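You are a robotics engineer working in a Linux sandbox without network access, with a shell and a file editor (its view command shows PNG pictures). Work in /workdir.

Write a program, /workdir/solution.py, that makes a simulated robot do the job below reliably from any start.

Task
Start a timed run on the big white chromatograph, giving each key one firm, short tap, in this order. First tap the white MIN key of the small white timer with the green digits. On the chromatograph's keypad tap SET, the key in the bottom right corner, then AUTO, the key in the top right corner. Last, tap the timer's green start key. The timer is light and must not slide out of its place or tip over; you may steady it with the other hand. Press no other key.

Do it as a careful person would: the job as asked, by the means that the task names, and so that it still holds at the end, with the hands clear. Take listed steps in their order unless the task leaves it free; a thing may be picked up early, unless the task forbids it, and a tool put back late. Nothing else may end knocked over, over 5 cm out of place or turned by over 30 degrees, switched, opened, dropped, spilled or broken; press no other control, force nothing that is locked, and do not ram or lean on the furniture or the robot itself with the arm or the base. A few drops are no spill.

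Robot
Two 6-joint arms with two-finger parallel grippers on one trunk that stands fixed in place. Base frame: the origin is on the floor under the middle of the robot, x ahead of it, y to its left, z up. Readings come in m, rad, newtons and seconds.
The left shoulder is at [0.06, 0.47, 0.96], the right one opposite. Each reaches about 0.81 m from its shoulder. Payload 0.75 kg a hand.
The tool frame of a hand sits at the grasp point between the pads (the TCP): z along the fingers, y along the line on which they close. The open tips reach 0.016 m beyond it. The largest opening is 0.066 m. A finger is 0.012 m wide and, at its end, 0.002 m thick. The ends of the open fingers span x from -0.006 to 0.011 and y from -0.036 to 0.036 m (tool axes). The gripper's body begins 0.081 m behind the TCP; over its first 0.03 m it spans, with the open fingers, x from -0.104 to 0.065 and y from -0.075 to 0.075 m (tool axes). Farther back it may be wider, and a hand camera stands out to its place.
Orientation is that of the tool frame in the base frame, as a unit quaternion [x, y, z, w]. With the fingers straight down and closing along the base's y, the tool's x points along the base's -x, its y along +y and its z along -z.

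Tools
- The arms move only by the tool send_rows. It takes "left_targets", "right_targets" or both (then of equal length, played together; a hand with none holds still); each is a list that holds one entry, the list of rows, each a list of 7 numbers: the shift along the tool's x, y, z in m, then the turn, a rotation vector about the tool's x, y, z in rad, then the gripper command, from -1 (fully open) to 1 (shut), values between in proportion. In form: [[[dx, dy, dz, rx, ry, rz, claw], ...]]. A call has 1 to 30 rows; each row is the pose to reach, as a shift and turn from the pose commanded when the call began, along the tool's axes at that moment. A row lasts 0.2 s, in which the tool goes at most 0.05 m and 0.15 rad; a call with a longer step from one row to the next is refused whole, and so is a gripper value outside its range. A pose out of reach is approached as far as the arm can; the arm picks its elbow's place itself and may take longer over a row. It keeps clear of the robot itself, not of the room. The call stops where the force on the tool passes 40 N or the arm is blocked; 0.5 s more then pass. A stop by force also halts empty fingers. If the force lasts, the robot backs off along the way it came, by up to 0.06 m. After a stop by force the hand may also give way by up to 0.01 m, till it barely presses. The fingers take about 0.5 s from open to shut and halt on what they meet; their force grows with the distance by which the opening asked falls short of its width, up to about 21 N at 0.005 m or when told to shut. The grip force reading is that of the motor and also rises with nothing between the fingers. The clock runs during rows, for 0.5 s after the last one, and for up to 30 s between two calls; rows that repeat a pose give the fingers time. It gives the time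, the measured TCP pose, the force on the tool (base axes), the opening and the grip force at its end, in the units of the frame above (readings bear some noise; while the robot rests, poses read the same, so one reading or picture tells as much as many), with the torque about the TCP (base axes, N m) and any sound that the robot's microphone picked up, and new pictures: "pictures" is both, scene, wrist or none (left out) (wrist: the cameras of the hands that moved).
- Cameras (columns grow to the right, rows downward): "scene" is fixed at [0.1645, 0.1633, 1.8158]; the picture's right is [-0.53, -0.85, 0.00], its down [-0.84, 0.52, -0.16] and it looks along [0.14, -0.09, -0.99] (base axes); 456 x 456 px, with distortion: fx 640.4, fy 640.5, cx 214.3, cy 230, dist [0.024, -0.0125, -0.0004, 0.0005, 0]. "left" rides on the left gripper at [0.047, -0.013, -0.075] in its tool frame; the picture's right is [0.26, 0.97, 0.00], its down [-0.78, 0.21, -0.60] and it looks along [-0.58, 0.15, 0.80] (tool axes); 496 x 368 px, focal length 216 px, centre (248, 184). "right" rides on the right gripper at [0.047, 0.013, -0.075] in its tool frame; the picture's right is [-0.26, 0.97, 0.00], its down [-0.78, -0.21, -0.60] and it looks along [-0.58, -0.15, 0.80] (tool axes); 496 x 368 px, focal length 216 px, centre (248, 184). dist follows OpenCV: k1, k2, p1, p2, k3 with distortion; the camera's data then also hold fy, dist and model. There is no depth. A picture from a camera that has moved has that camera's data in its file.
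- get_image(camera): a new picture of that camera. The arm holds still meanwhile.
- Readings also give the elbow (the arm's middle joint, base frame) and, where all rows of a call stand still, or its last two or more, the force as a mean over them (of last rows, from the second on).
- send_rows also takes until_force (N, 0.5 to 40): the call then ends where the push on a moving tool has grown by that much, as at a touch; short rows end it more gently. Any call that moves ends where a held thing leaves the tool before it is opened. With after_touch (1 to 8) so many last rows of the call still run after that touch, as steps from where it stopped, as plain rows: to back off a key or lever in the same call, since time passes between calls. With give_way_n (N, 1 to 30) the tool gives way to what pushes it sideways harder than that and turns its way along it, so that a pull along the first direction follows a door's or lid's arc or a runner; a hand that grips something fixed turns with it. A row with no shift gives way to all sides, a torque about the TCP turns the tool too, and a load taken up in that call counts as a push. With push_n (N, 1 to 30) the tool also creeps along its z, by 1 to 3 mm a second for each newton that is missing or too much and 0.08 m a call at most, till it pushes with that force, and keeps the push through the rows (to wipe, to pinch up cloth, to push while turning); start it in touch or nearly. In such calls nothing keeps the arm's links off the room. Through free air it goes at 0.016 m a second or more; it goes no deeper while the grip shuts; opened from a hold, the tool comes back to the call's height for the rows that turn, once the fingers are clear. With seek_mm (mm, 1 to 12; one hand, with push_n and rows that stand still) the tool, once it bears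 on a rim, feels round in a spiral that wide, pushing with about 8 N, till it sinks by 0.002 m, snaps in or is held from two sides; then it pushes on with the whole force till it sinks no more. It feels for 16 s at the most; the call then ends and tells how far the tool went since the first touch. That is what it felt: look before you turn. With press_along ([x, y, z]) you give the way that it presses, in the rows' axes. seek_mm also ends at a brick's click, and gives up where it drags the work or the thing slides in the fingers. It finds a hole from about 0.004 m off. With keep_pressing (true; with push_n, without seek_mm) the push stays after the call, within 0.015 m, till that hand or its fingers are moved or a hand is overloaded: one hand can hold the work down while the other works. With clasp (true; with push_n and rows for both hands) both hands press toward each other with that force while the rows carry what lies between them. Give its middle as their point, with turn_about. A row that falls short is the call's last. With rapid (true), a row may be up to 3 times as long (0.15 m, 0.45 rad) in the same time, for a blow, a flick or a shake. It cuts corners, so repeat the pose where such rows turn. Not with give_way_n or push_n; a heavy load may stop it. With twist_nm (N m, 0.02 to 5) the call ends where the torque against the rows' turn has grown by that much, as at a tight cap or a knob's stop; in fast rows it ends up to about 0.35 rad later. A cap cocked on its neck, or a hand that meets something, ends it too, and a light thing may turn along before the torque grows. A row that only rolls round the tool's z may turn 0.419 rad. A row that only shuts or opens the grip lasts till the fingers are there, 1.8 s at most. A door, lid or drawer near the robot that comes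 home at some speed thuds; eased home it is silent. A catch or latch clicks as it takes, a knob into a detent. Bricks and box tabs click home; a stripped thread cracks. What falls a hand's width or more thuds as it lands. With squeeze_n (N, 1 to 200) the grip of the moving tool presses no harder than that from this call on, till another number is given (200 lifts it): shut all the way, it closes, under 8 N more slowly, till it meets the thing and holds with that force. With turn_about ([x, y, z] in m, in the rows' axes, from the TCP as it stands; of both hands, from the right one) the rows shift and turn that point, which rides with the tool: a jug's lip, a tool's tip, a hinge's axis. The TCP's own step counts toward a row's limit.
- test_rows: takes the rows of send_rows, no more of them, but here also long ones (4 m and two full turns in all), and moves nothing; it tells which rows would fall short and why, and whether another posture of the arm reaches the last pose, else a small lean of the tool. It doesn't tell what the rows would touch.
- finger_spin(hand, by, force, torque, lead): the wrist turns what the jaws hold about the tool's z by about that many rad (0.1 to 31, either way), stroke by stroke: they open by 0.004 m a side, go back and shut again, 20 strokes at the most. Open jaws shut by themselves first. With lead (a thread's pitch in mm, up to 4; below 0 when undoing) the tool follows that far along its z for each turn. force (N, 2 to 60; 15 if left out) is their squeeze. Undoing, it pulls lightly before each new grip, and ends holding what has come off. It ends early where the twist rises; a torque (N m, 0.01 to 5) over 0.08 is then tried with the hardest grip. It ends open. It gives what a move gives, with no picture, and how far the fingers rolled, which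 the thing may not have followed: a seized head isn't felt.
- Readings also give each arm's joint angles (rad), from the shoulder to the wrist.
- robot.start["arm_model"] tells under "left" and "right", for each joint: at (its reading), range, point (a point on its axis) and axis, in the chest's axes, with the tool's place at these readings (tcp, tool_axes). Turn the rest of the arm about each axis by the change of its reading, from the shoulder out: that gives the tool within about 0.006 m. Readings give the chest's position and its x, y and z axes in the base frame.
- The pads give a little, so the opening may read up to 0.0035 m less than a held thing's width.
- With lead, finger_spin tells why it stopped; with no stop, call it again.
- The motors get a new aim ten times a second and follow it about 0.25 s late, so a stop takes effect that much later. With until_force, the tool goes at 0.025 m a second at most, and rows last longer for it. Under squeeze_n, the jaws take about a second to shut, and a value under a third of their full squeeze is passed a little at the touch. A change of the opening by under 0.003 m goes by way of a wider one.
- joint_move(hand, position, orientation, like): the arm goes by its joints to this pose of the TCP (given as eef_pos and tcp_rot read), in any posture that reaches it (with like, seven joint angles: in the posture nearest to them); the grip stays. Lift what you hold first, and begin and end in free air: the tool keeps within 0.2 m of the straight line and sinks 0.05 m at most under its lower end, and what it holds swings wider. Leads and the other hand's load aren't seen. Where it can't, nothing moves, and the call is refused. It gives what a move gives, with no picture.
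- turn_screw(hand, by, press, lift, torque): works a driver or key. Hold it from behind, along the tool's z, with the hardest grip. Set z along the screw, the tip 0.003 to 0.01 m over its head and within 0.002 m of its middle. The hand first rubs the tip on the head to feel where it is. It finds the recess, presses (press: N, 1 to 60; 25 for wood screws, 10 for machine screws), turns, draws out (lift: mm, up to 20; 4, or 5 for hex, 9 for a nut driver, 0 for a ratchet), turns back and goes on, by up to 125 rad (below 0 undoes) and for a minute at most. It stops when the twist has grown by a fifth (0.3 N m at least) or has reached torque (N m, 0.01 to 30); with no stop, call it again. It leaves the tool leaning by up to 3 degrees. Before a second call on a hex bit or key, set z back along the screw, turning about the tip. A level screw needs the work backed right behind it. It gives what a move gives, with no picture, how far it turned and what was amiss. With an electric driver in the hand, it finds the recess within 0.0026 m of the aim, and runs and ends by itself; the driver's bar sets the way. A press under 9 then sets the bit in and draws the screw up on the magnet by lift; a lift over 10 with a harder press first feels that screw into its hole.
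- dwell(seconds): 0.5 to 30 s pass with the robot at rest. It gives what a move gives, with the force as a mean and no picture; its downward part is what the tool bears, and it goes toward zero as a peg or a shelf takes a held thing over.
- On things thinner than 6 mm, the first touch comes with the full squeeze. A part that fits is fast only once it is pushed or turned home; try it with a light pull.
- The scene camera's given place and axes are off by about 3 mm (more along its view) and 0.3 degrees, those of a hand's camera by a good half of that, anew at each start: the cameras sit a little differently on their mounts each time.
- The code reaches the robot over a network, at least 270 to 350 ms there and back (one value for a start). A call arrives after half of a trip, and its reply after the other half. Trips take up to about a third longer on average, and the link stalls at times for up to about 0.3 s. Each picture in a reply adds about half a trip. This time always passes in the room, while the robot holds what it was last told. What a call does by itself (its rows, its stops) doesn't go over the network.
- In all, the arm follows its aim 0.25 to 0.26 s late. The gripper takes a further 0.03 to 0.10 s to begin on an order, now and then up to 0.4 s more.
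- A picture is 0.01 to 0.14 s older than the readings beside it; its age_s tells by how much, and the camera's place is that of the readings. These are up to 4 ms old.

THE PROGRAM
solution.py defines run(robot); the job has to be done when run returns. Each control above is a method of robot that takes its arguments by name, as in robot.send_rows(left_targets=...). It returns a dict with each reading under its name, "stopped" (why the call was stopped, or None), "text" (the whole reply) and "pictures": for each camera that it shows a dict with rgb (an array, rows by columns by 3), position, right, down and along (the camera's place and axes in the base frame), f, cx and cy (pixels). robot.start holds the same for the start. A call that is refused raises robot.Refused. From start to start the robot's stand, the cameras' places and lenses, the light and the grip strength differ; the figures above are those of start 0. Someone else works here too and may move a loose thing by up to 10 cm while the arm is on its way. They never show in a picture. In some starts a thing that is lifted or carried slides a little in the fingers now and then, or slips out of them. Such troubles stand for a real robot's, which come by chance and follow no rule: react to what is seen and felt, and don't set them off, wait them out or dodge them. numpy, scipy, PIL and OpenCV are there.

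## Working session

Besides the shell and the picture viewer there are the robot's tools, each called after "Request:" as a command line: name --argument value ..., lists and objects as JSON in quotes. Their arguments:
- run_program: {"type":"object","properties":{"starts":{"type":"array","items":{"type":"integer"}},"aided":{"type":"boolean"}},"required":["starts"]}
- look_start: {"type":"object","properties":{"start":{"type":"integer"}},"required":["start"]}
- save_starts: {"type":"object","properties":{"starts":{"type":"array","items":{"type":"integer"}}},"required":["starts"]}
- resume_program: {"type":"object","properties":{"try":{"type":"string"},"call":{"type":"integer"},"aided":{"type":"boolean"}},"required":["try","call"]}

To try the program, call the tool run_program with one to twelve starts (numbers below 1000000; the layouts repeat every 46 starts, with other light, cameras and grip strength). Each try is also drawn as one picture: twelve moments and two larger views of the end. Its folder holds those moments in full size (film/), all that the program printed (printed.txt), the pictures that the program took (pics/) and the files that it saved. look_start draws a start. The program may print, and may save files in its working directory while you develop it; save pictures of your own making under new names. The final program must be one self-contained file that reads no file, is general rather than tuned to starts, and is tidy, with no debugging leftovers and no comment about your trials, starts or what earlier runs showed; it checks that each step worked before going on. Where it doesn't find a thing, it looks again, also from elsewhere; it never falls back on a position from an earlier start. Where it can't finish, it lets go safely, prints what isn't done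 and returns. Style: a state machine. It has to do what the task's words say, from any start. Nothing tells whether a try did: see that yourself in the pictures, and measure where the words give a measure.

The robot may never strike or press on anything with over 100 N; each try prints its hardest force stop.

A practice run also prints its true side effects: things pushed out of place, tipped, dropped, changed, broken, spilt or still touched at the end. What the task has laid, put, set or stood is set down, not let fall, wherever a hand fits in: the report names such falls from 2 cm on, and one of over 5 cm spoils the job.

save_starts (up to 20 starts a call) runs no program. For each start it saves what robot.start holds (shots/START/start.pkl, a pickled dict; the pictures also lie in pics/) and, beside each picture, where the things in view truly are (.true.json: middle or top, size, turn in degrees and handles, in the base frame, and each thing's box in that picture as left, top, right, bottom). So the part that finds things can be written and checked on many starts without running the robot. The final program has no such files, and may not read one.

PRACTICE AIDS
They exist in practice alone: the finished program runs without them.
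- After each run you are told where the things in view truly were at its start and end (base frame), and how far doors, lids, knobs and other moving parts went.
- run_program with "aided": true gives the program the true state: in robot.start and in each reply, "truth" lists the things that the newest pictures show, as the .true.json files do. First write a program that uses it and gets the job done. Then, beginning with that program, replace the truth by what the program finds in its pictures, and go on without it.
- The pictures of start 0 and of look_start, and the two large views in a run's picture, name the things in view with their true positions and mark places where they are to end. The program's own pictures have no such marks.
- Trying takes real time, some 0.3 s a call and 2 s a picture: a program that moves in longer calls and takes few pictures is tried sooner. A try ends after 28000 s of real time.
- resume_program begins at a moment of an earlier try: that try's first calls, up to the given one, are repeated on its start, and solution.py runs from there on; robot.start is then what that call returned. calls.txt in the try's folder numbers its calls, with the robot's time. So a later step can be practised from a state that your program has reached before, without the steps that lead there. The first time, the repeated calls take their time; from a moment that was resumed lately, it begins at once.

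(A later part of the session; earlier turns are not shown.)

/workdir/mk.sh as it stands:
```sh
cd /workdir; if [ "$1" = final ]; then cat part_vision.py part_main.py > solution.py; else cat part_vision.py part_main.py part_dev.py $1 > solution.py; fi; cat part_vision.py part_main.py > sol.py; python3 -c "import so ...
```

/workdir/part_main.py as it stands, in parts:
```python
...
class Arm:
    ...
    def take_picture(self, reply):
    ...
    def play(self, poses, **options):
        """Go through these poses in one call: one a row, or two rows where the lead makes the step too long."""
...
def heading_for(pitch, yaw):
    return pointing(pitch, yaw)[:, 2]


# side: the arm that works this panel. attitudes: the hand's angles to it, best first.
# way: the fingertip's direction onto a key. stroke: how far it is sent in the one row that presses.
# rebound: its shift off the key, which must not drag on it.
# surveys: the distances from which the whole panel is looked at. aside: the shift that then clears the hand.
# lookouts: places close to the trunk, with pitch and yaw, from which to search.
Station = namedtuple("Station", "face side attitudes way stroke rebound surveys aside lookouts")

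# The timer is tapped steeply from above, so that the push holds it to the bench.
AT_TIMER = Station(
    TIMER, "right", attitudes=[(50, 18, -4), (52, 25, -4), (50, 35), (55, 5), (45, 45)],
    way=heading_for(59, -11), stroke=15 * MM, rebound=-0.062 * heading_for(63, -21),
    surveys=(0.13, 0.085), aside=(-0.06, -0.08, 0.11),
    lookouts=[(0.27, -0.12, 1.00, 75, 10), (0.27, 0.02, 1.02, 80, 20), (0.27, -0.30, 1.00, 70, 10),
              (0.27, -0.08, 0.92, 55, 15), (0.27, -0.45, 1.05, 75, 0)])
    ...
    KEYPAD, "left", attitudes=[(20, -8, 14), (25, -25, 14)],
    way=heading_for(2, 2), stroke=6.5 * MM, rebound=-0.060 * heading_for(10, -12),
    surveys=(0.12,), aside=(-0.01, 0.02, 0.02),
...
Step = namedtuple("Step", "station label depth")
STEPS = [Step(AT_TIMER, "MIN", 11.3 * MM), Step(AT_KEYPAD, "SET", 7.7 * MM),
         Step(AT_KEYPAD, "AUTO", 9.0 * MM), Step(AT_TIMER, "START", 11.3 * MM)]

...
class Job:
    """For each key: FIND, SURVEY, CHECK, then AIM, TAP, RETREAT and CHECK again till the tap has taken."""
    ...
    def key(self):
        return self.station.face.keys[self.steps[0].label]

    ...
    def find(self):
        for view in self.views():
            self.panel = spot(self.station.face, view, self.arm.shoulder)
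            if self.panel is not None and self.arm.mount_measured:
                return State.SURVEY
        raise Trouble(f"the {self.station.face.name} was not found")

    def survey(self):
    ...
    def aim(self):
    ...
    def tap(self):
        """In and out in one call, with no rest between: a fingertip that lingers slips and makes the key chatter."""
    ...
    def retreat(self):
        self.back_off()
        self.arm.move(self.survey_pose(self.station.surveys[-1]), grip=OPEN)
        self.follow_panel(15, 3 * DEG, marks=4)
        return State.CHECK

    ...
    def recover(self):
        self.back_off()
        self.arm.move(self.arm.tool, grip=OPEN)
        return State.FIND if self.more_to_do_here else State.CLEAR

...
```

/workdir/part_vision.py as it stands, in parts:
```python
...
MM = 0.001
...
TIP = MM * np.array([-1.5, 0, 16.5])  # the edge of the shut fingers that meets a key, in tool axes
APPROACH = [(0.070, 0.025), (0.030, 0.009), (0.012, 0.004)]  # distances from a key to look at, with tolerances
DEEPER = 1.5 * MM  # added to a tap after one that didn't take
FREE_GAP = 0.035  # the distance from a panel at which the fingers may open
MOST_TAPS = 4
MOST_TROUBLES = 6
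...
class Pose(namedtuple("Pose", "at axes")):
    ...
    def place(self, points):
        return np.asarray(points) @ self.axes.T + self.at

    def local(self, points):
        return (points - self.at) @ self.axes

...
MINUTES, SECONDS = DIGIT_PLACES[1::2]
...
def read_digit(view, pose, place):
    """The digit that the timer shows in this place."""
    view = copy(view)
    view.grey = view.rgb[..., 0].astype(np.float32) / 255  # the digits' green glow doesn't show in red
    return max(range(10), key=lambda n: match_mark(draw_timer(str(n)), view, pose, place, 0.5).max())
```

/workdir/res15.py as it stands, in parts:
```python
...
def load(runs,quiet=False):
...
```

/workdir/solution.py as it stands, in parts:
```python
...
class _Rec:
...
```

Request:
run_program --starts '[101,102,103,105,304,111]' --aided true

```text
start 101: the program ran to its end; ended at 876 s after 466 calls; force stops 1, the hardest at 40 N; side effects: none; picture: runs/046_start101/film.png
truly, at the start (base frame, m): timer min key middle [0.501, 0.0, 0.738], slid to -0.0 (shut 0.0, open 0.002); set key on the white chromatograph middle [0.432, 0.188, 0.837], slid to -0.0 (shut 0.0, open 0.002); auto key on the white chromatograph middle [0.432, 0.188, 1.017], slid to -0.0 (shut 0.0, open 0.002); timer start key middle [0.501, -0.03, 0.738], slid to -0.0 (shut 0.0, open 0.002); start key on the white chromatograph middle [0.432, 0.28, 1.017], slid to -0.0 (shut 0.0, open 0.002); stop key on the white chromatograph middle [0.432, 0.234, 1.017], slid to -0.0 (shut 0.0, open 0.002); wash vial middle [0.505, 0.2, 1.223], turned -91.0 degrees; heat key on the white chromatograph middle [0.432, 0.28, 0.981], slid to -0.0 (shut 0.0, open 0.002); cool key on the white chromatograph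 middle [0.432, 0.234, 0.981], slid to -0.0 (shut 0.0, open 0.002); sampler carousel middle [0.54, 0.235, 1.214], turned to 0.0 degrees (shut 0.0, open 360.0); disc tray middle [0.502, -0.573, 1.04], slid to 0.0 (shut 0.0, open 0.145); ignite key on the white chromatograph middle [0.432, 0.188, 0.981], slid to -0.0 (shut 0.0, open 0.002); seven key on the white chromatograph middle [0.432, 0.28, 0.945], slid to -0.0 (shut 0.0, open 0.002); eight key on the white chromatograph middle [0.432, 0.234, 0.945], slid to -0.0 (shut 0.0, open 0.002); nine key on the white chromatograph middle [0.432, 0.188, 0.945], slid to -0.0 (shut 0.0, open 0.002); wash vial middle [0.575, 0.2, 1.223], turned -104.0 degrees
truly, at the end (base frame, m): timer min key middle [0.51, 0.006, 0.738], slid to -0.0 (shut 0.0, open 0.002); set key on the white chromatograph middle [0.432, 0.188, 0.837], slid to -0.0 (shut 0.0, open 0.002); auto key on the white chromatograph middle [0.432, 0.188, 1.017], slid to -0.0 (shut 0.0, open 0.002); timer start key middle [0.508, -0.024, 0.738], slid to -0.0 (shut 0.0, open 0.002); timer clear key middle [0.506, -0.053, 0.738], slid to -0.0 (shut 0.0, open 0.002); bench timer middle [0.532, -0.025, 0.737], turned -93.0 degrees; space key on the keyboard middle [0.605, -0.06, 0.728], slid to -0.0 (shut 0.0, open 0.003); left fn key on the keyboard middle [0.608, 0.05, 0.728], slid to -0.0 (shut 0.0, open 0.003); v key on the keyboard middle [0.626, -0.024, 0.728], slid to -0.0 (shut 0.0, open 0.003); c key on the keyboard middle [0.627, -0.004, 0.728], slid to -0.0 (shut 0.0, open 0.003); b key on the keyboard middle [0.626, -0.045, 0.728], slid to -0.0 (shut 0.0, open 0.003); n key on the keyboard middle [0.625, -0.065, 0.728], slid to -0.0 (shut 0.0, open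 0.003); left ctrl key on the keyboard middle [0.609, 0.079, 0.728], slid to -0.0 (shut 0.0, open 0.003); z key on the keyboard middle [0.628, 0.037, 0.728], slid to -0.0 (shut 0.0, open 0.003); three key on the white chromatograph middle [0.432, 0.188, 0.873], slid to -0.0 (shut 0.0, open 0.002); m key on the keyboard middle [0.625, -0.086, 0.728], slid to -0.0 (shut 0.0, open 0.003)
truly, parts that move: timer min key slides from 0 (shut) to 2 (open) mm: -0 at the start, -0 to 0.7 on the way, -0 at the end; set key on the white chromatograph slides from 0 (shut) to 2 (open) mm: -0 at the start, -0 to -0 on the way, -0 at the end; auto key on the white chromatograph slides from 0 (shut) to 2 (open) mm: -0 at the start, -0 to -0 on the way, -0 at the end; timer start key slides from 0 (shut) to 2 (open) mm: -0 at the start, -0 to -0 on the way, -0 at the end; start key on the white chromatograph slides from 0 (shut) to 2 (open) mm: -0 at the start, -0 to -0 on the way, -0 at the end; stop key on the white chromatograph slides from 0 (shut) to 2 (open) mm: -0 at the start, -0 to -0 on the way, -0 at the end; heat key on the white chromatograph slides from 0 (shut) to 2 (open) mm: -0 at the start, -0 to -0 on the way, -0 at the end; cool key on the white chromatograph slides from 0 (shut) to 2 (open) mm: -0 at the start, -0 to -0 on the way, -0 at the end

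start 102: the program ran to its end; ended at 881 s after 464 calls; force stops 1, the hardest at 40 N; side effects: none; picture: runs/046_start102/film.png
truly, at the start (base frame, m): timer min key middle [0.551, -0.05, 0.738], slid to -0.0 (shut 0.0, open 0.002); set key on the white chromatograph middle [0.482, 0.138, 0.837], slid to -0.0 (shut 0.0, open 0.002); auto key on the white chromatograph middle [0.482, 0.138, 1.017], slid to -0.0 (shut 0.0, open 0.002); timer start key middle [0.551, -0.08, 0.738], slid to -0.0 (shut 0.0, open 0.002); stop key on the white chromatograph middle [0.482, 0.184, 1.017], slid to -0.0 (shut 0.0, open 0.002); start key on the white chromatograph middle [0.482, 0.23, 1.017], slid to -0.0 (shut 0.0, open 0.002); cool key on the white chromatograph middle [0.482, 0.184, 0.981], slid to -0.0 (shut 0.0, open 0.002); ignite key on the white chromatograph middle [0.482, 0.138, 0.981], slid to -0.0 (shut 0.0, open 0.002); heat key on the white chromatograph middle [0.482, 0.23, 0.981], slid to -0.0 (shut 0.0, open 0.002); eight key on the white chromatograph middle [0.482, 0.184, 0.945], slid to -0.0 (shut 0.0, open 0.002); nine key on the white chromatograph middle [0.482, 0.138, 0.945], slid to -0.0 (shut 0.0, open 0.002); seven key on the white chromatograph middle [0.482, 0.23, 0.945], slid to -0.0 (shut 0.0, open 0.002); wash vial middle [0.555, 0.15, 1.223], turned -91.0 degrees; five key on the white chromatograph middle [0.482, 0.184, 0.909], slid to -0.0 (shut 0.0, open 0.002); six key on the white chromatograph middle [0.482, 0.138, 0.909], slid to -0.0 (shut 0.0, open 0.002); four key on the white chromatograph middle [0.482, 0.23, 0.909], slid to -0.0 (shut 0.0, open 0.002)
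truly, at the end (base frame, m): timer min key middle [0.562, -0.044, 0.738], slid to -0.0 (shut 0.0, open 0.002); set key on the white chromatograph middle [0.482, 0.138, 0.837], slid to -0.0 (shut 0.0, open 0.002); auto key on the white chromatograph middle [0.482, 0.138, 1.017], slid to -0.0 (shut 0.0, open 0.002); timer start key middle [0.56, -0.074, 0.738], slid to -0.0 (shut 0.0, open 0.002); timer clear key middle [0.559, -0.104, 0.738], slid to -0.0 (shut 0.0, open 0.002); bench timer middle [0.584, -0.075, 0.737], turned -92.0 degrees; space key on the keyboard middle [0.656, -0.109, 0.728], slid to -0.0 (shut 0.0, open 0.003); left alt key on the keyboard middle [0.659, -0.025, 0.728], slid to -0.0 (shut 0.0, open 0.003); left fn key on the keyboard middle [0.66, 0.001, 0.728], slid to -0.0 (shut 0.0, open 0.003); v key on the keyboard middle [0.678, -0.074, 0.728], slid to -0.0 (shut 0.0, open 0.003); c key on the keyboard middle [0.679, -0.054, 0.728], slid to -0.0 (shut 0.0, open 0.003); b key on the keyboard middle [0.677, -0.095, 0.728], slid to -0.0 (shut 0.0, open 0.003); x key on the keyboard middle [0.679, -0.033, 0.728], slid to -0.0 (shut 0.0, open 0.003); n key on the keyboard middle [0.677, -0.115, 0.728], slid to -0.0 (shut 0.0, open 0.003); z key on the keyboard middle [0.68, -0.013, 0.728], slid to -0.0 (shut 0.0, open 0.003); left ctrl key on the keyboard middle [0.661, 0.029, 0.728], slid to -0.0 (shut 0.0, open 0.003)
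truly, parts that move: timer min key slides from 0 (shut) to 2 (open) mm: -0 at the start, -0 to 0.4 on the way, -0 at the end; set key on the white chromatograph slides from 0 (shut) to 2 (open) mm: -0 at the start, -0 to -0 on the way, -0 at the end; auto key on the white chromatograph slides from 0 (shut) to 2 (open) mm: -0 at the start, -0 to -0 on the way, -0 at the end; timer start key slides from 0 (shut) to 2 (open) mm: -0 at the start, -0 to -0 on the way, -0 at the end; stop key on the white chromatograph slides from 0 (shut) to 2 (open) mm: -0 at the start, -0 to -0 on the way, -0 at the end; start key on the white chromatograph slides from 0 (shut) to 2 (open) mm: -0 at the start, -0 to -0 on the way, -0 at the end; cool key on the white chromatograph slides from 0 (shut) to 2 (open) mm: -0 at the start, -0 to -0 on the way, -0 at the end; ignite key on the white chromatograph slides from 0 (shut) to 2 (open) mm: -0 at the start, -0 to -0 on the way, -0 at the end

start 103: the program ran to its end; ended at 848 s after 462 calls; force stops 0; side effects: none; picture: runs/046_start103/film.png
truly, at the start (base frame, m): timer min key middle [0.501, -0.05, 0.738], slid to -0.0 (shut 0.0, open 0.002); set key on the white chromatograph middle [0.432, 0.138, 0.837], slid to -0.0 (shut 0.0, open 0.002); auto key on the white chromatograph middle [0.432, 0.138, 1.017], slid to -0.0 (shut 0.0, open 0.002); timer start key middle [0.501, -0.08, 0.738], slid to -0.0 (shut 0.0, open 0.002); stop key on the white chromatograph middle [0.432, 0.184, 1.017], slid to -0.0 (shut 0.0, open 0.002); start key on the white chromatograph middle [0.432, 0.23, 1.017], slid to -0.0 (shut 0.0, open 0.002); cool key on the white chromatograph middle [0.432, 0.184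, 0.981], slid to -0.0 (shut 0.0, open 0.002); ignite key on the white chromatograph middle [0.432, 0.138, 0.981], slid to -0.0 (shut 0.0, open 0.002); heat key on the white chromatograph middle [0.432, 0.23, 0.981], slid to -0.0 (shut 0.0, open 0.002); eight key on the white chromatograph middle [0.432, 0.184, 0.945], slid to -0.0 (shut 0.0, open 0.002); nine key on the white chromatograph middle [0.432, 0.138, 0.945], slid to -0.0 (shut 0.0, open 0.002); wash vial middle [0.505, 0.15, 1.223], turned -91.0 degrees; seven key on the white chromatograph middle [0.432, 0.23, 0.945], slid to -0.0 (shut 0.0, open 0.002); five key on the white chromatograph middle [0.432, 0.184, 0.909], slid to -0.0 (shut 0.0, open 0.002); six key on the white chromatograph middle [0.432, 0.138, 0.909], slid to -0.0 (shut 0.0, open 0.002); sampler carousel middle [0.54, 0.185, 1.214], turned to 0.0 degrees (shut 0.0, open 360.0)
truly, at the end (base frame, m): timer min key middle [0.508, -0.047, 0.738], slid to -0.0 (shut 0.0, open 0.002); set key on the white chromatograph middle [0.432, 0.138, 0.837], slid to -0.0 (shut 0.0, open 0.002); auto key on the white chromatograph middle [0.432, 0.138, 1.017], slid to -0.0 (shut 0.0, open 0.002); timer start key middle [0.507, -0.077, 0.738], slid to -0.0 (shut 0.0, open 0.002); timer clear key middle [0.506, -0.107, 0.738], slid to -0.0 (shut 0.0, open 0.002); bench timer middle [0.531, -0.078, 0.737], turned -92.0 degrees; stop key on the white chromatograph middle [0.432, 0.184, 1.017], slid to -0.0 (shut 0.0, open 0.002); start key on the white chromatograph middle [0.432, 0.23, 1.017], slid to -0.0 (shut 0.0, open 0.002); space key on the keyboard middle [0.603, -0.11, 0.728], slid to -0.0 (shut 0.0, open 0.003); left alt key on the keyboard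 middle [0.605, -0.026, 0.728], slid to -0.0 (shut 0.0, open 0.003); cool key on the white chromatograph middle [0.432, 0.184, 0.981], slid to -0.0 (shut 0.0, open 0.002); ignite key on the white chromatograph middle [0.432, 0.138, 0.981], slid to -0.0 (shut 0.0, open 0.002); left fn key on the keyboard middle [0.606, 0.0, 0.728], slid to -0.0 (shut 0.0, open 0.003); v key on the keyboard middle [0.625, -0.075, 0.728], slid to -0.0 (shut 0.0, open 0.003); c key on the keyboard middle [0.625, -0.054, 0.728], slid to -0.0 (shut 0.0, open 0.003); b key on the keyboard middle [0.624, -0.095, 0.728], slid to -0.0 (shut 0.0, open 0.003)
truly, parts that move: timer min key slides from 0 (shut) to 2 (open) mm: -0 at the start, -0 to -0 on the way, -0 at the end; set key on the white chromatograph slides from 0 (shut) to 2 (open) mm: -0 at the start, -0 to -0 on the way, -0 at the end; auto key on the white chromatograph slides from 0 (shut) to 2 (open) mm: -0 at the start, -0 to -0 on the way, -0 at the end; timer start key slides from 0 (shut) to 2 (open) mm: -0 at the start, -0 to -0 on the way, -0 at the end; stop key on the white chromatograph slides from 0 (shut) to 2 (open) mm: -0 at the start, -0 to -0 on the way, -0 at the end; start key on the white chromatograph slides from 0 (shut) to 2 (open) mm: -0 at the start, -0 to -0 on the way, -0 at the end; cool key on the white chromatograph slides from 0 (shut) to 2 (open) mm: -0 at the start, -0 to -0 on the way, -0 at the end; ignite key on the white chromatograph slides from 0 (shut) to 2 (open) mm: -0 at the start, -0 to -0 on the way, -0 at the end

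start 105: the program ran to its end; ended at 852 s after 468 calls; force stops 3, the hardest at 40 N; side effects: none; picture: runs/046_start105/film.png
truly, at the start (base frame, m): timer min key middle [0.551, -0.05, 0.738], slid to -0.0 (shut 0.0, open 0.002); set key on the white chromatograph middle [0.482, 0.138, 0.837], slid to -0.0 (shut 0.0, open 0.002); auto key on the white chromatograph middle [0.482, 0.138, 1.017], slid to -0.0 (shut 0.0, open 0.002); timer start key middle [0.551, -0.08, 0.738], slid to -0.0 (shut 0.0, open 0.002); stop key on the white chromatograph middle [0.482, 0.184, 1.017], slid to -0.0 (shut 0.0, open 0.002); start key on the white chromatograph middle [0.482, 0.23, 1.017], slid to -0.0 (shut 0.0, open 0.002); cool key on the white chromatograph middle [0.482, 0.184, 0.981], slid to -0.0 (shut 0.0, open 0.002); heat key on the white chromatograph middle [0.482, 0.23, 0.981], slid to -0.0 (shut 0.0, open 0.002); ignite key on the white chromatograph middle [0.482, 0.138, 0.981], slid to -0.0 (shut 0.0, open 0.002); eight key on the white chromatograph middle [0.482, 0.184, 0.945], slid to -0.0 (shut 0.0, open 0.002); seven key on the white chromatograph middle [0.482, 0.23, 0.945], slid to -0.0 (shut 0.0, open 0.002); nine key on the white chromatograph middle [0.482, 0.138, 0.945], slid to -0.0 (shut 0.0, open 0.002); wash vial middle [0.555, 0.15, 1.223], turned -91.0 degrees; five key on the white chromatograph middle [0.482, 0.184, 0.909], slid to -0.0 (shut 0.0, open 0.002); four key on the white chromatograph middle [0.482, 0.23, 0.909], slid to -0.0 (shut 0.0, open 0.002); six key on the white chromatograph middle [0.482, 0.138, 0.909], slid to -0.0 (shut 0.0, open 0.002)
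truly, at the end (base frame, m): timer min key middle [0.559, -0.051, 0.738], slid to -0.0 (shut 0.0, open 0.002); set key on the white chromatograph middle [0.482, 0.138, 0.837], slid to -0.0 (shut 0.0, open 0.002); auto key on the white chromatograph middle [0.482, 0.138, 1.017], slid to -0.0 (shut 0.0, open 0.002); timer start key middle [0.558, -0.081, 0.738], slid to -0.0 (shut 0.0, open 0.002); timer clear key middle [0.557, -0.111, 0.738], slid to -0.0 (shut 0.0, open 0.002); bench timer middle [0.582, -0.082, 0.737], turned -91.0 degrees; space key on the keyboard middle [0.654, -0.11, 0.728], slid to -0.0 (shut 0.0, open 0.003); left alt key on the keyboard middle [0.656, -0.026, 0.728], slid to -0.0 (shut 0.0, open 0.003); v key on the keyboard middle [0.675, -0.075, 0.728], slid to -0.0 (shut 0.0, open 0.003); b key on the keyboard middle [0.675, -0.095, 0.728], slid to -0.0 (shut 0.0, open 0.003); left fn key on the keyboard middle [0.657, 0.0, 0.728], slid to -0.0 (shut 0.0, open 0.003); c key on the keyboard middle [0.676, -0.054, 0.728], slid to -0.0 (shut 0.0, open 0.003); n key on the keyboard middle [0.674, -0.116, 0.728], slid to -0.0 (shut 0.0, open 0.003); x key on the keyboard middle [0.676, -0.034, 0.728], slid to -0.0 (shut 0.0, open 0.003); m key on the keyboard middle [0.674, -0.136, 0.728], slid to -0.0 (shut 0.0, open 0.003); z key on the keyboard middle [0.677, -0.013, 0.728], slid to -0.0 (shut 0.0, open 0.003)
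truly, parts that move: timer min key slides from 0 (shut) to 2 (open) mm: -0 at the start, -0 to 0.9 on the way, -0 at the end; set key on the white chromatograph slides from 0 (shut) to 2 (open) mm: -0 at the start, -0 to -0 on the way, -0 at the end; auto key on the white chromatograph slides from 0 (shut) to 2 (open) mm: -0 at the start, -0 to -0 on the way, -0 at the end; timer start key slides from 0 (shut) to 2 (open) mm: -0 at the start, -0 to -0 on the way, -0 at the end; stop key on the white chromatograph slides from 0 (shut) to 2 (open) mm: -0 at the start, -0 to -0 on the way, -0 at the end; start key on the white chromatograph slides from 0 (shut) to 2 (open) mm: -0 at the start, -0 to -0 on the way, -0 at the end; cool key on the white chromatograph slides from 0 (shut) to 2 (open) mm: -0 at the start, -0 to -0 on the way, -0 at the end; heat key on the white chromatograph slides from 0 (shut) to 2 (open) mm: -0 at the start, -0 to -0 on the way, -0 at the end

start 304: the program ran to its end; ended at 871 s after 462 calls; force stops 0; side effects: none; picture: runs/046_start304/film.png
truly, at the start (base frame, m): timer min key middle [0.501, -0.05, 0.738], slid to -0.0 (shut 0.0, open 0.002); set key on the white chromatograph middle [0.432, 0.138, 0.837], slid to -0.0 (shut 0.0, open 0.002); auto key on the white chromatograph middle [0.432, 0.138, 1.017], slid to -0.0 (shut 0.0, open 0.002); timer start key middle [0.501, -0.08, 0.738], slid to -0.0 (shut 0.0, open 0.002); stop key on the white chromatograph middle [0.432, 0.184, 1.017], slid to -0.0 (shut 0.0, open 0.002); start key on the white chromatograph middle [0.432, 0.23, 1.017], slid to -0.0 (shut 0.0, open 0.002); cool key on the white chromatograph middle [0.432, 0.184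, 0.981], slid to -0.0 (shut 0.0, open 0.002); ignite key on the white chromatograph middle [0.432, 0.138, 0.981], slid to -0.0 (shut 0.0, open 0.002); heat key on the white chromatograph middle [0.432, 0.23, 0.981], slid to -0.0 (shut 0.0, open 0.002); eight key on the white chromatograph middle [0.432, 0.184, 0.945], slid to -0.0 (shut 0.0, open 0.002); nine key on the white chromatograph middle [0.432, 0.138, 0.945], slid to -0.0 (shut 0.0, open 0.002); seven key on the white chromatograph middle [0.432, 0.23, 0.945], slid to -0.0 (shut 0.0, open 0.002); wash vial middle [0.505, 0.15, 1.223], turned -91.0 degrees; five key on the white chromatograph middle [0.432, 0.184, 0.909], slid to -0.0 (shut 0.0, open 0.002); six key on the white chromatograph middle [0.432, 0.138, 0.909], slid to -0.0 (shut 0.0, open 0.002); sampler carousel middle [0.54, 0.185, 1.214], turned to 0.0 degrees (shut 0.0, open 360.0)
truly, at the end (base frame, m): timer min key middle [0.506, -0.049, 0.738], slid to -0.0 (shut 0.0, open 0.002); set key on the white chromatograph middle [0.432, 0.138, 0.837], slid to -0.0 (shut 0.0, open 0.002); auto key on the white chromatograph middle [0.432, 0.138, 1.017], slid to -0.0 (shut 0.0, open 0.002); timer start key middle [0.505, -0.079, 0.738], slid to -0.0 (shut 0.0, open 0.002); timer clear key middle [0.503, -0.109, 0.738], slid to -0.0 (shut 0.0, open 0.002); bench timer middle [0.529, -0.08, 0.737], turned -92.0 degrees; stop key on the white chromatograph middle [0.432, 0.184, 1.017], slid to -0.0 (shut 0.0, open 0.002); start key on the white chromatograph middle [0.432, 0.23, 1.017], slid to -0.0 (shut 0.0, open 0.002); space key on the keyboard middle [0.601, -0.111, 0.728], slid to -0.0 (shut 0.0, open 0.003); left alt key on the keyboard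 middle [0.603, -0.026, 0.728], slid to -0.0 (shut 0.0, open 0.003); cool key on the white chromatograph middle [0.432, 0.184, 0.981], slid to -0.0 (shut 0.0, open 0.002); left fn key on the keyboard middle [0.603, -0.001, 0.728], slid to -0.0 (shut 0.0, open 0.003); v key on the keyboard middle [0.623, -0.075, 0.728], slid to -0.0 (shut 0.0, open 0.003); b key on the keyboard middle [0.622, -0.096, 0.728], slid to -0.0 (shut 0.0, open 0.003); ignite key on the white chromatograph middle [0.432, 0.138, 0.981], slid to -0.0 (shut 0.0, open 0.002); c key on the keyboard middle [0.623, -0.055, 0.728], slid to -0.0 (shut 0.0, open 0.003)
truly, parts that move: timer min key slides from 0 (shut) to 2 (open) mm: -0 at the start, -0 to -0 on the way, -0 at the end; set key on the white chromatograph slides from 0 (shut) to 2 (open) mm: -0 at the start, -0 to -0 on the way, -0 at the end; auto key on the white chromatograph slides from 0 (shut) to 2 (open) mm: -0 at the start, -0 to -0 on the way, -0 at the end; timer start key slides from 0 (shut) to 2 (open) mm: -0 at the start, -0 to -0 on the way, -0 at the end; stop key on the white chromatograph slides from 0 (shut) to 2 (open) mm: -0 at the start, -0 to -0 on the way, -0 at the end; start key on the white chromatograph slides from 0 (shut) to 2 (open) mm: -0 at the start, -0 to -0 on the way, -0 at the end; cool key on the white chromatograph slides from 0 (shut) to 2 (open) mm: -0 at the start, -0 to -0 on the way, -0 at the end; ignite key on the white chromatograph slides from 0 (shut) to 2 (open) mm: -0 at the start, -0 to -0 on the way, -0 at the end

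start 111: the program ran to its end; ended at 868 s after 463 calls; force stops 1, the hardest at 40 N; side effects: none; picture: runs/046_start111/film.png
truly, at the start (base frame, m): timer min key middle [0.551, -0.05, 0.738], slid to -0.0 (shut 0.0, open 0.002); set key on the white chromatograph middle [0.482, 0.138, 0.837], slid to -0.0 (shut 0.0, open 0.002); auto key on the white chromatograph middle [0.482, 0.138, 1.017], slid to -0.0 (shut 0.0, open 0.002); timer start key middle [0.551, -0.08, 0.738], slid to -0.0 (shut 0.0, open 0.002); stop key on the white chromatograph middle [0.482, 0.184, 1.017], slid to -0.0 (shut 0.0, open 0.002); start key on the white chromatograph middle [0.482, 0.23, 1.017], slid to -0.0 (shut 0.0, open 0.002); cool key on the white chromatograph middle [0.482, 0.184, 0.981], slid to -0.0 (shut 0.0, open 0.002); ignite key on the white chromatograph middle [0.482, 0.138, 0.981], slid to -0.0 (shut 0.0, open 0.002); heat key on the white chromatograph middle [0.482, 0.23, 0.981], slid to -0.0 (shut 0.0, open 0.002); eight key on the white chromatograph middle [0.482, 0.184, 0.945], slid to -0.0 (shut 0.0, open 0.002); nine key on the white chromatograph middle [0.482, 0.138, 0.945], slid to -0.0 (shut 0.0, open 0.002); seven key on the white chromatograph middle [0.482, 0.23, 0.945], slid to -0.0 (shut 0.0, open 0.002); wash vial middle [0.555, 0.15, 1.223], turned -91.0 degrees; five key on the white chromatograph middle [0.482, 0.184, 0.909], slid to -0.0 (shut 0.0, open 0.002); six key on the white chromatograph middle [0.482, 0.138, 0.909], slid to -0.0 (shut 0.0, open 0.002); four key on the white chromatograph middle [0.482, 0.23, 0.909], slid to -0.0 (shut 0.0, open 0.002)
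truly, at the end (base frame, m): timer min key middle [0.558, -0.049, 0.738], slid to -0.0 (shut 0.0, open 0.002); set key on the white chromatograph middle [0.482, 0.138, 0.837], slid to -0.0 (shut 0.0, open 0.002); auto key on the white chromatograph middle [0.482, 0.138, 1.017], slid to -0.0 (shut 0.0, open 0.002); timer start key middle [0.557, -0.079, 0.738], slid to -0.0 (shut 0.0, open 0.002); timer clear key middle [0.557, -0.109, 0.738], slid to -0.0 (shut 0.0, open 0.002); bench timer middle [0.581, -0.08, 0.737], turned -91.0 degrees; space key on the keyboard middle [0.653, -0.11, 0.728], slid to -0.0 (shut 0.0, open 0.003); left alt key on the keyboard middle [0.655, -0.026, 0.728], slid to -0.0 (shut 0.0, open 0.003); left fn key on the keyboard middle [0.656, 0.0, 0.728], slid to -0.0 (shut 0.0, open 0.003); v key on the keyboard middle [0.675, -0.075, 0.728], slid to -0.0 (shut 0.0, open 0.003); b key on the keyboard middle [0.674, -0.095, 0.728], slid to -0.0 (shut 0.0, open 0.003); c key on the keyboard middle [0.675, -0.054, 0.728], slid to -0.0 (shut 0.0, open 0.003); n key on the keyboard middle [0.674, -0.116, 0.728], slid to -0.0 (shut 0.0, open 0.003); x key on the keyboard middle [0.676, -0.034, 0.728], slid to -0.0 (shut 0.0, open 0.003); m key on the keyboard middle [0.673, -0.136, 0.728], slid to -0.0 (shut 0.0, open 0.003); z key on the keyboard middle [0.676, -0.013, 0.728], slid to -0.0 (shut 0.0, open 0.003)
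truly, parts that move: timer min key slides from 0 (shut) to 2 (open) mm: -0 at the start, -0 to 0.6 on the way, -0 at the end; set key on the white chromatograph slides from 0 (shut) to 2 (open) mm: -0 at the start, -0 to -0 on the way, -0 at the end; auto key on the white chromatograph slides from 0 (shut) to 2 (open) mm: -0 at the start, -0 to -0 on the way, -0 at the end; timer start key slides from 0 (shut) to 2 (open) mm: -0 at the start, -0 to -0 on the way, -0 at the end; stop key on the white chromatograph slides from 0 (shut) to 2 (open) mm: -0 at the start, -0 to -0 on the way, -0 at the end; start key on the white chromatograph slides from 0 (shut) to 2 (open) mm: -0 at the start, -0 to -0 on the way, -0 at the end; cool key on the white chromatograph slides from 0 (shut) to 2 (open) mm: -0 at the start, -0 to -0 on the way, -0 at the end; ignite key on the white chromatograph slides from 0 (shut) to 2 (open) mm: -0 at the start, -0 to -0 on the way, -0 at the end
```

```bash
cd /workdir; sh mk.sh final; python3 res15.py 046 depth yaw roll up wy way n | cut -c1-230; python3 - <<'EOF'
from res15 import *
A=load(['046'],True)
for f in sorted({r['run'] for r in A}):
    print(f[5:17],''.join(str(r['c']) if r['inc']==1 else 'm' if r['inc']==0 else 'D' for r in A if r['run']==f))
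EOF
```

```text
046_start101 clicks [ 0 76 15  1] counts [ 0 92] stops 1 errs 0 drift [9. 6. 7. 6.]
046_start102 clicks [ 0 88  4] counts [ 0 92] stops 1 errs 0 drift [11.  6.  9.  6.]
046_start103 clicks [ 0 83  9] counts [ 0 92] stops 0 errs 0 drift [7. 3. 6. 3.]
046_start105 clicks [12 73  7] counts [ 9 81  2] stops 3 errs 0 drift [ 8. -1.  7. -1.]
046_start111 clicks [ 7 76  9] counts [ 1 88  3] stops 1 errs 0 drift [7. 1. 6. 1.]
046_start304 clicks [ 9 71 12] counts [ 1 85  6] stops 0 errs 0 drift [5. 1. 4. 1.]
noclick 28/552 0:-3.26 pitch:+0.23 yaw:+0.15 roll:+0.08 way:+0.18 wy:-0.22 depth:-0.75 up:-0.12 n:+0.05 se 0.20
2click 57/552 0:-2.23 pitch:+0.04 yaw:+0.00 roll:-0.11 way:-0.25 wy:-0.27 depth:+0.10 up:-0.15 n:-0.05 se 0.14
stop 6/552 0:-5.24 pitch:+0.05 yaw:+0.36 roll:+0.04 way:+0.34 wy:+0.34 depth:+0.74 up:-0.64 n:+0.40 se 0.44
miss 11/552 0:-4.05 pitch:+0.01 yaw:+0.10 roll:-0.15 way:+0.25 wy:+0.02 depth:-0.34 up:+0.24 n:+0.23 se 0.31
2count 11/552 0:-4.40 pitch:+0.10 yaw:+0.31 roll:+0.21 way:+0.35 wy:+0.35 depth:+0.04 up:-0.62 n:-0.55 se 0.31
  yaw 11.4: z2 c9 s0 m1 d0 | 14.2: z9 c13 s1 m3 d1 | 17.1: z2 c16 s2 m1 d6 | 20.0: z7 c12 s1 m3 d2 | 22.6: z8 c7 s2 m3 d2
  roll -9.0: z5 c10 s0 m2 d1 | -6.9: z8 c13 s3 m4 d4 | -5.0: z5 c14 s1 m2 d1 | -3.0: z3 c16 s1 m2 d1 | -1.0: z7 c4 s1 m1 d4
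  way 55.7: z5 c16 s1 m1 d3 | 57.1: z3 c13 s1 m2 d0 | 58.5: z8 c9 s0 m3 d1 | 59.9: z4 c9 s2 m2 d2 | 61.3: z8 c10 s2 m3 d5
  wy -17.2: z6 c15 s1 m2 d2 | -15.4: z7 c15 s1 m1 d1 | -13.5: z4 c7 s0 m2 d2 | -11.3: z8 c14 s1 m5 d3 | -9.1: z3 c6 s3 m1 d3
  depth 10.2: z13 c9 s0 m4 d3 | 10.6: z6 c10 s1 m2 d0 | 10.9: z6 c13 s1 m3 d3 | 11.2: z1 c10 s1 m0 d3 | 11.5: z2 c15 s3 m2 d2
  up -0.4: z10 c13 s2 m3 d5 | 0.2: z4 c11 s3 m2 d2 | 0.9: z2 c13 s0 m0 d2 | 1.6: z5 c12 s0 m2 d1 | 2.2: z7 c8 s1 m4 d1
  n 9.0: z4 c14 s0 m0 d4 | 27.0: z8 c14 s2 m4 d4 | 45.5: z3 c11 s1 m2 d2 | 64.0: z8 c11 s0 m3 d0 | 82.0: z5 c12 s3 m2 d2
[((0, 0, 0), 11), ((0, 1, 0), 17), ((1, 1, 0), 457), ((1, 1, 1), 2), ((1, 2, 0), 7), ((1, 2, 1), 1), ((2, 1, 0), 52), ((2, 1, 1), 1), ((2, 2, 0), 2), ((2, 2, 1), 1), ((3, 1, 1), 1)]
046_start101 11111111111121211111111122311111111111111111111111212122111212111111111111111121221111111212
046_start102 11111111111111111121111111111111111121111112111111111121111111111111111111111111111111111111
046_start103 11111112121111122111111112111112211111111111111111111112111111111111111111111111111111111112
046_start105 1211111111011111D1121mmm1111111112m2111m111111101121111111111m1111111m12m1111D011m1111112111
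046_start111 110211112111010111101D111211111121111111D11111111111111111211011101111111111111D11112112m121
046_start304 111D1211121D211111D01111D1111D0120111D11211111111111m111112111201011201212011111111111011111
```

```bash
cd /workdir; python3 - <<'EOF'
p=open('part_main.py').read();v=open('part_vision.py').read()
def sub(s,a,b):
    assert s.count(a)==1,a
    return s.replace(a,b)
p=sub(p,"""# way: the fingertip's direction onto a key. stroke: how far it is sent in the one row that presses.
# rebound: its shift off the key, which must not drag on it.
""","""# landing: where the fingertip meets a key, from the key's middle. way: its direction onto the key.
# stroke: how far it is sent in the one row that presses. rebound: its shift off the key, which must not drag on it.
""")
p=sub(p,'"face side attitudes way stroke','"face side attitudes landing way stroke')
p=sub(p,"# The timer is tapped steeply from above, so that the push holds it to the bench.\n","# The timer is tapped steeply from above, so that the push holds it to the bench, and high on a key to allow for that.\n")
p=sub(p,"attitudes=[(50, 18, -4), (52, 25, -4)","attitudes=[(49, 14, -5), (52, 25, -4)")
p=sub(p,"way=heading_for(59, -11), stroke","landing=(0, -2 * MM, 0), way=heading_for(58, -14), stroke")
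p=sub(p,"way=heading_for(2, 2), stroke","landing=(0, 0, 0), way=heading_for(2, 2), stroke")
p=sub(p,'"MIN", 11.3','"MIN", 10.9');p=sub(p,'"START", 11.3','"START", 12.0')
p=sub(p,"return self.station.face.keys[self.steps[0].label]","return self.station.face.keys[self.steps[0].label] + self.station.landing")
v=sub(v,"DEEPER = 1.5 * MM","DEEPER = 1.0 * MM");v=sub(v,"MOST_TAPS = 4","MOST_TAPS = 6")
open('part_main.py','w').write(p);open('part_vision.py','w').write(v)
EOF
cat > x18.py <<'EOF'

def run(robot):
    r=_Rec(robot);res=[]
    rng=np.random.default_rng(int(abs(robot.start['pictures']['scene']['position'][0])*1e6)+18);U=rng.uniform
    j=Job(r);a=j.arm;bad=0;first=True
    for n in range(80):
        st=STEPS[0] if n<50 else STEPS[3];P=dict(up=U(1,3.5),n=n)
        try:
            if first: j.station=AT_TIMER;j.steps=[st];j.find();j.survey()
            j.station=AT_TIMER._replace(landing=(0,-P['up']*MM,0));j.steps=[st._replace(station=j.station)];j.taps=0
            j.aim();tip=(j.panel.local(a.tool.place(TIP))-j.key)/MM;j.tap();o=r.log[-1][2]
            x=dict(k=st.label,P=P,c=(o.get('heard') or '').count('click'),stop=o['stopped'],tip=tip);res.append(x)
            j.retreat();s0=read_digit(a.view,j.panel,SECONDS);x.update(d=read_digit(a.view,j.panel,MINUTES))
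            if st.label=='START':
                a.play([a.tool]*5,pictures='wrist');a.take_picture(r.log[-1][2]);x.update(s=(s0,read_digit(a.view,j.panel,SECONDS)))
            del r.log[:-1];first=False
        except Exception as e:
            bad+=1;first=True;res.append(dict(k='err',e=_tb.format_exc()[-300:],P=P))
            if bad>10: break
            try: j.recover()
            except Exception: pass
    _pk.dump(res,open('res.pkl','wb'))
EOF
cat > res18.py <<'EOF'
import pickle,sys,glob
for f in sorted(glob.glob(f'runs/{sys.argv[1]}_*/res.pkl')):
    R=pickle.load(open(f,'rb'));d0=0;was=False;s='';ups=[]
    for r in R:
        if 'e' in r or 'd' not in r: s+='E';continue
        if r['k']=='MIN': inc=(r['d']-d0)%10;d0=r['d']
        else: runs=r['s'][0]!=r['s'][1];inc=1 if runs!=was else 2*bool(r['c']);was=runs
        s+=' '*(r['P']['n']==50)+(str(r['c']) if inc==1 else 'm' if inc==0 else 'D' if inc==2 else '?')+'!'*bool(r['stop'])
        if inc!=1: ups.append(round(r['P']['up'],1))
    print(f[5:17],s,ups)
EOF
sh mk.sh final; awk 'length>120' solution.py; sh mk.sh x18.py
```

```text
(no output)
```

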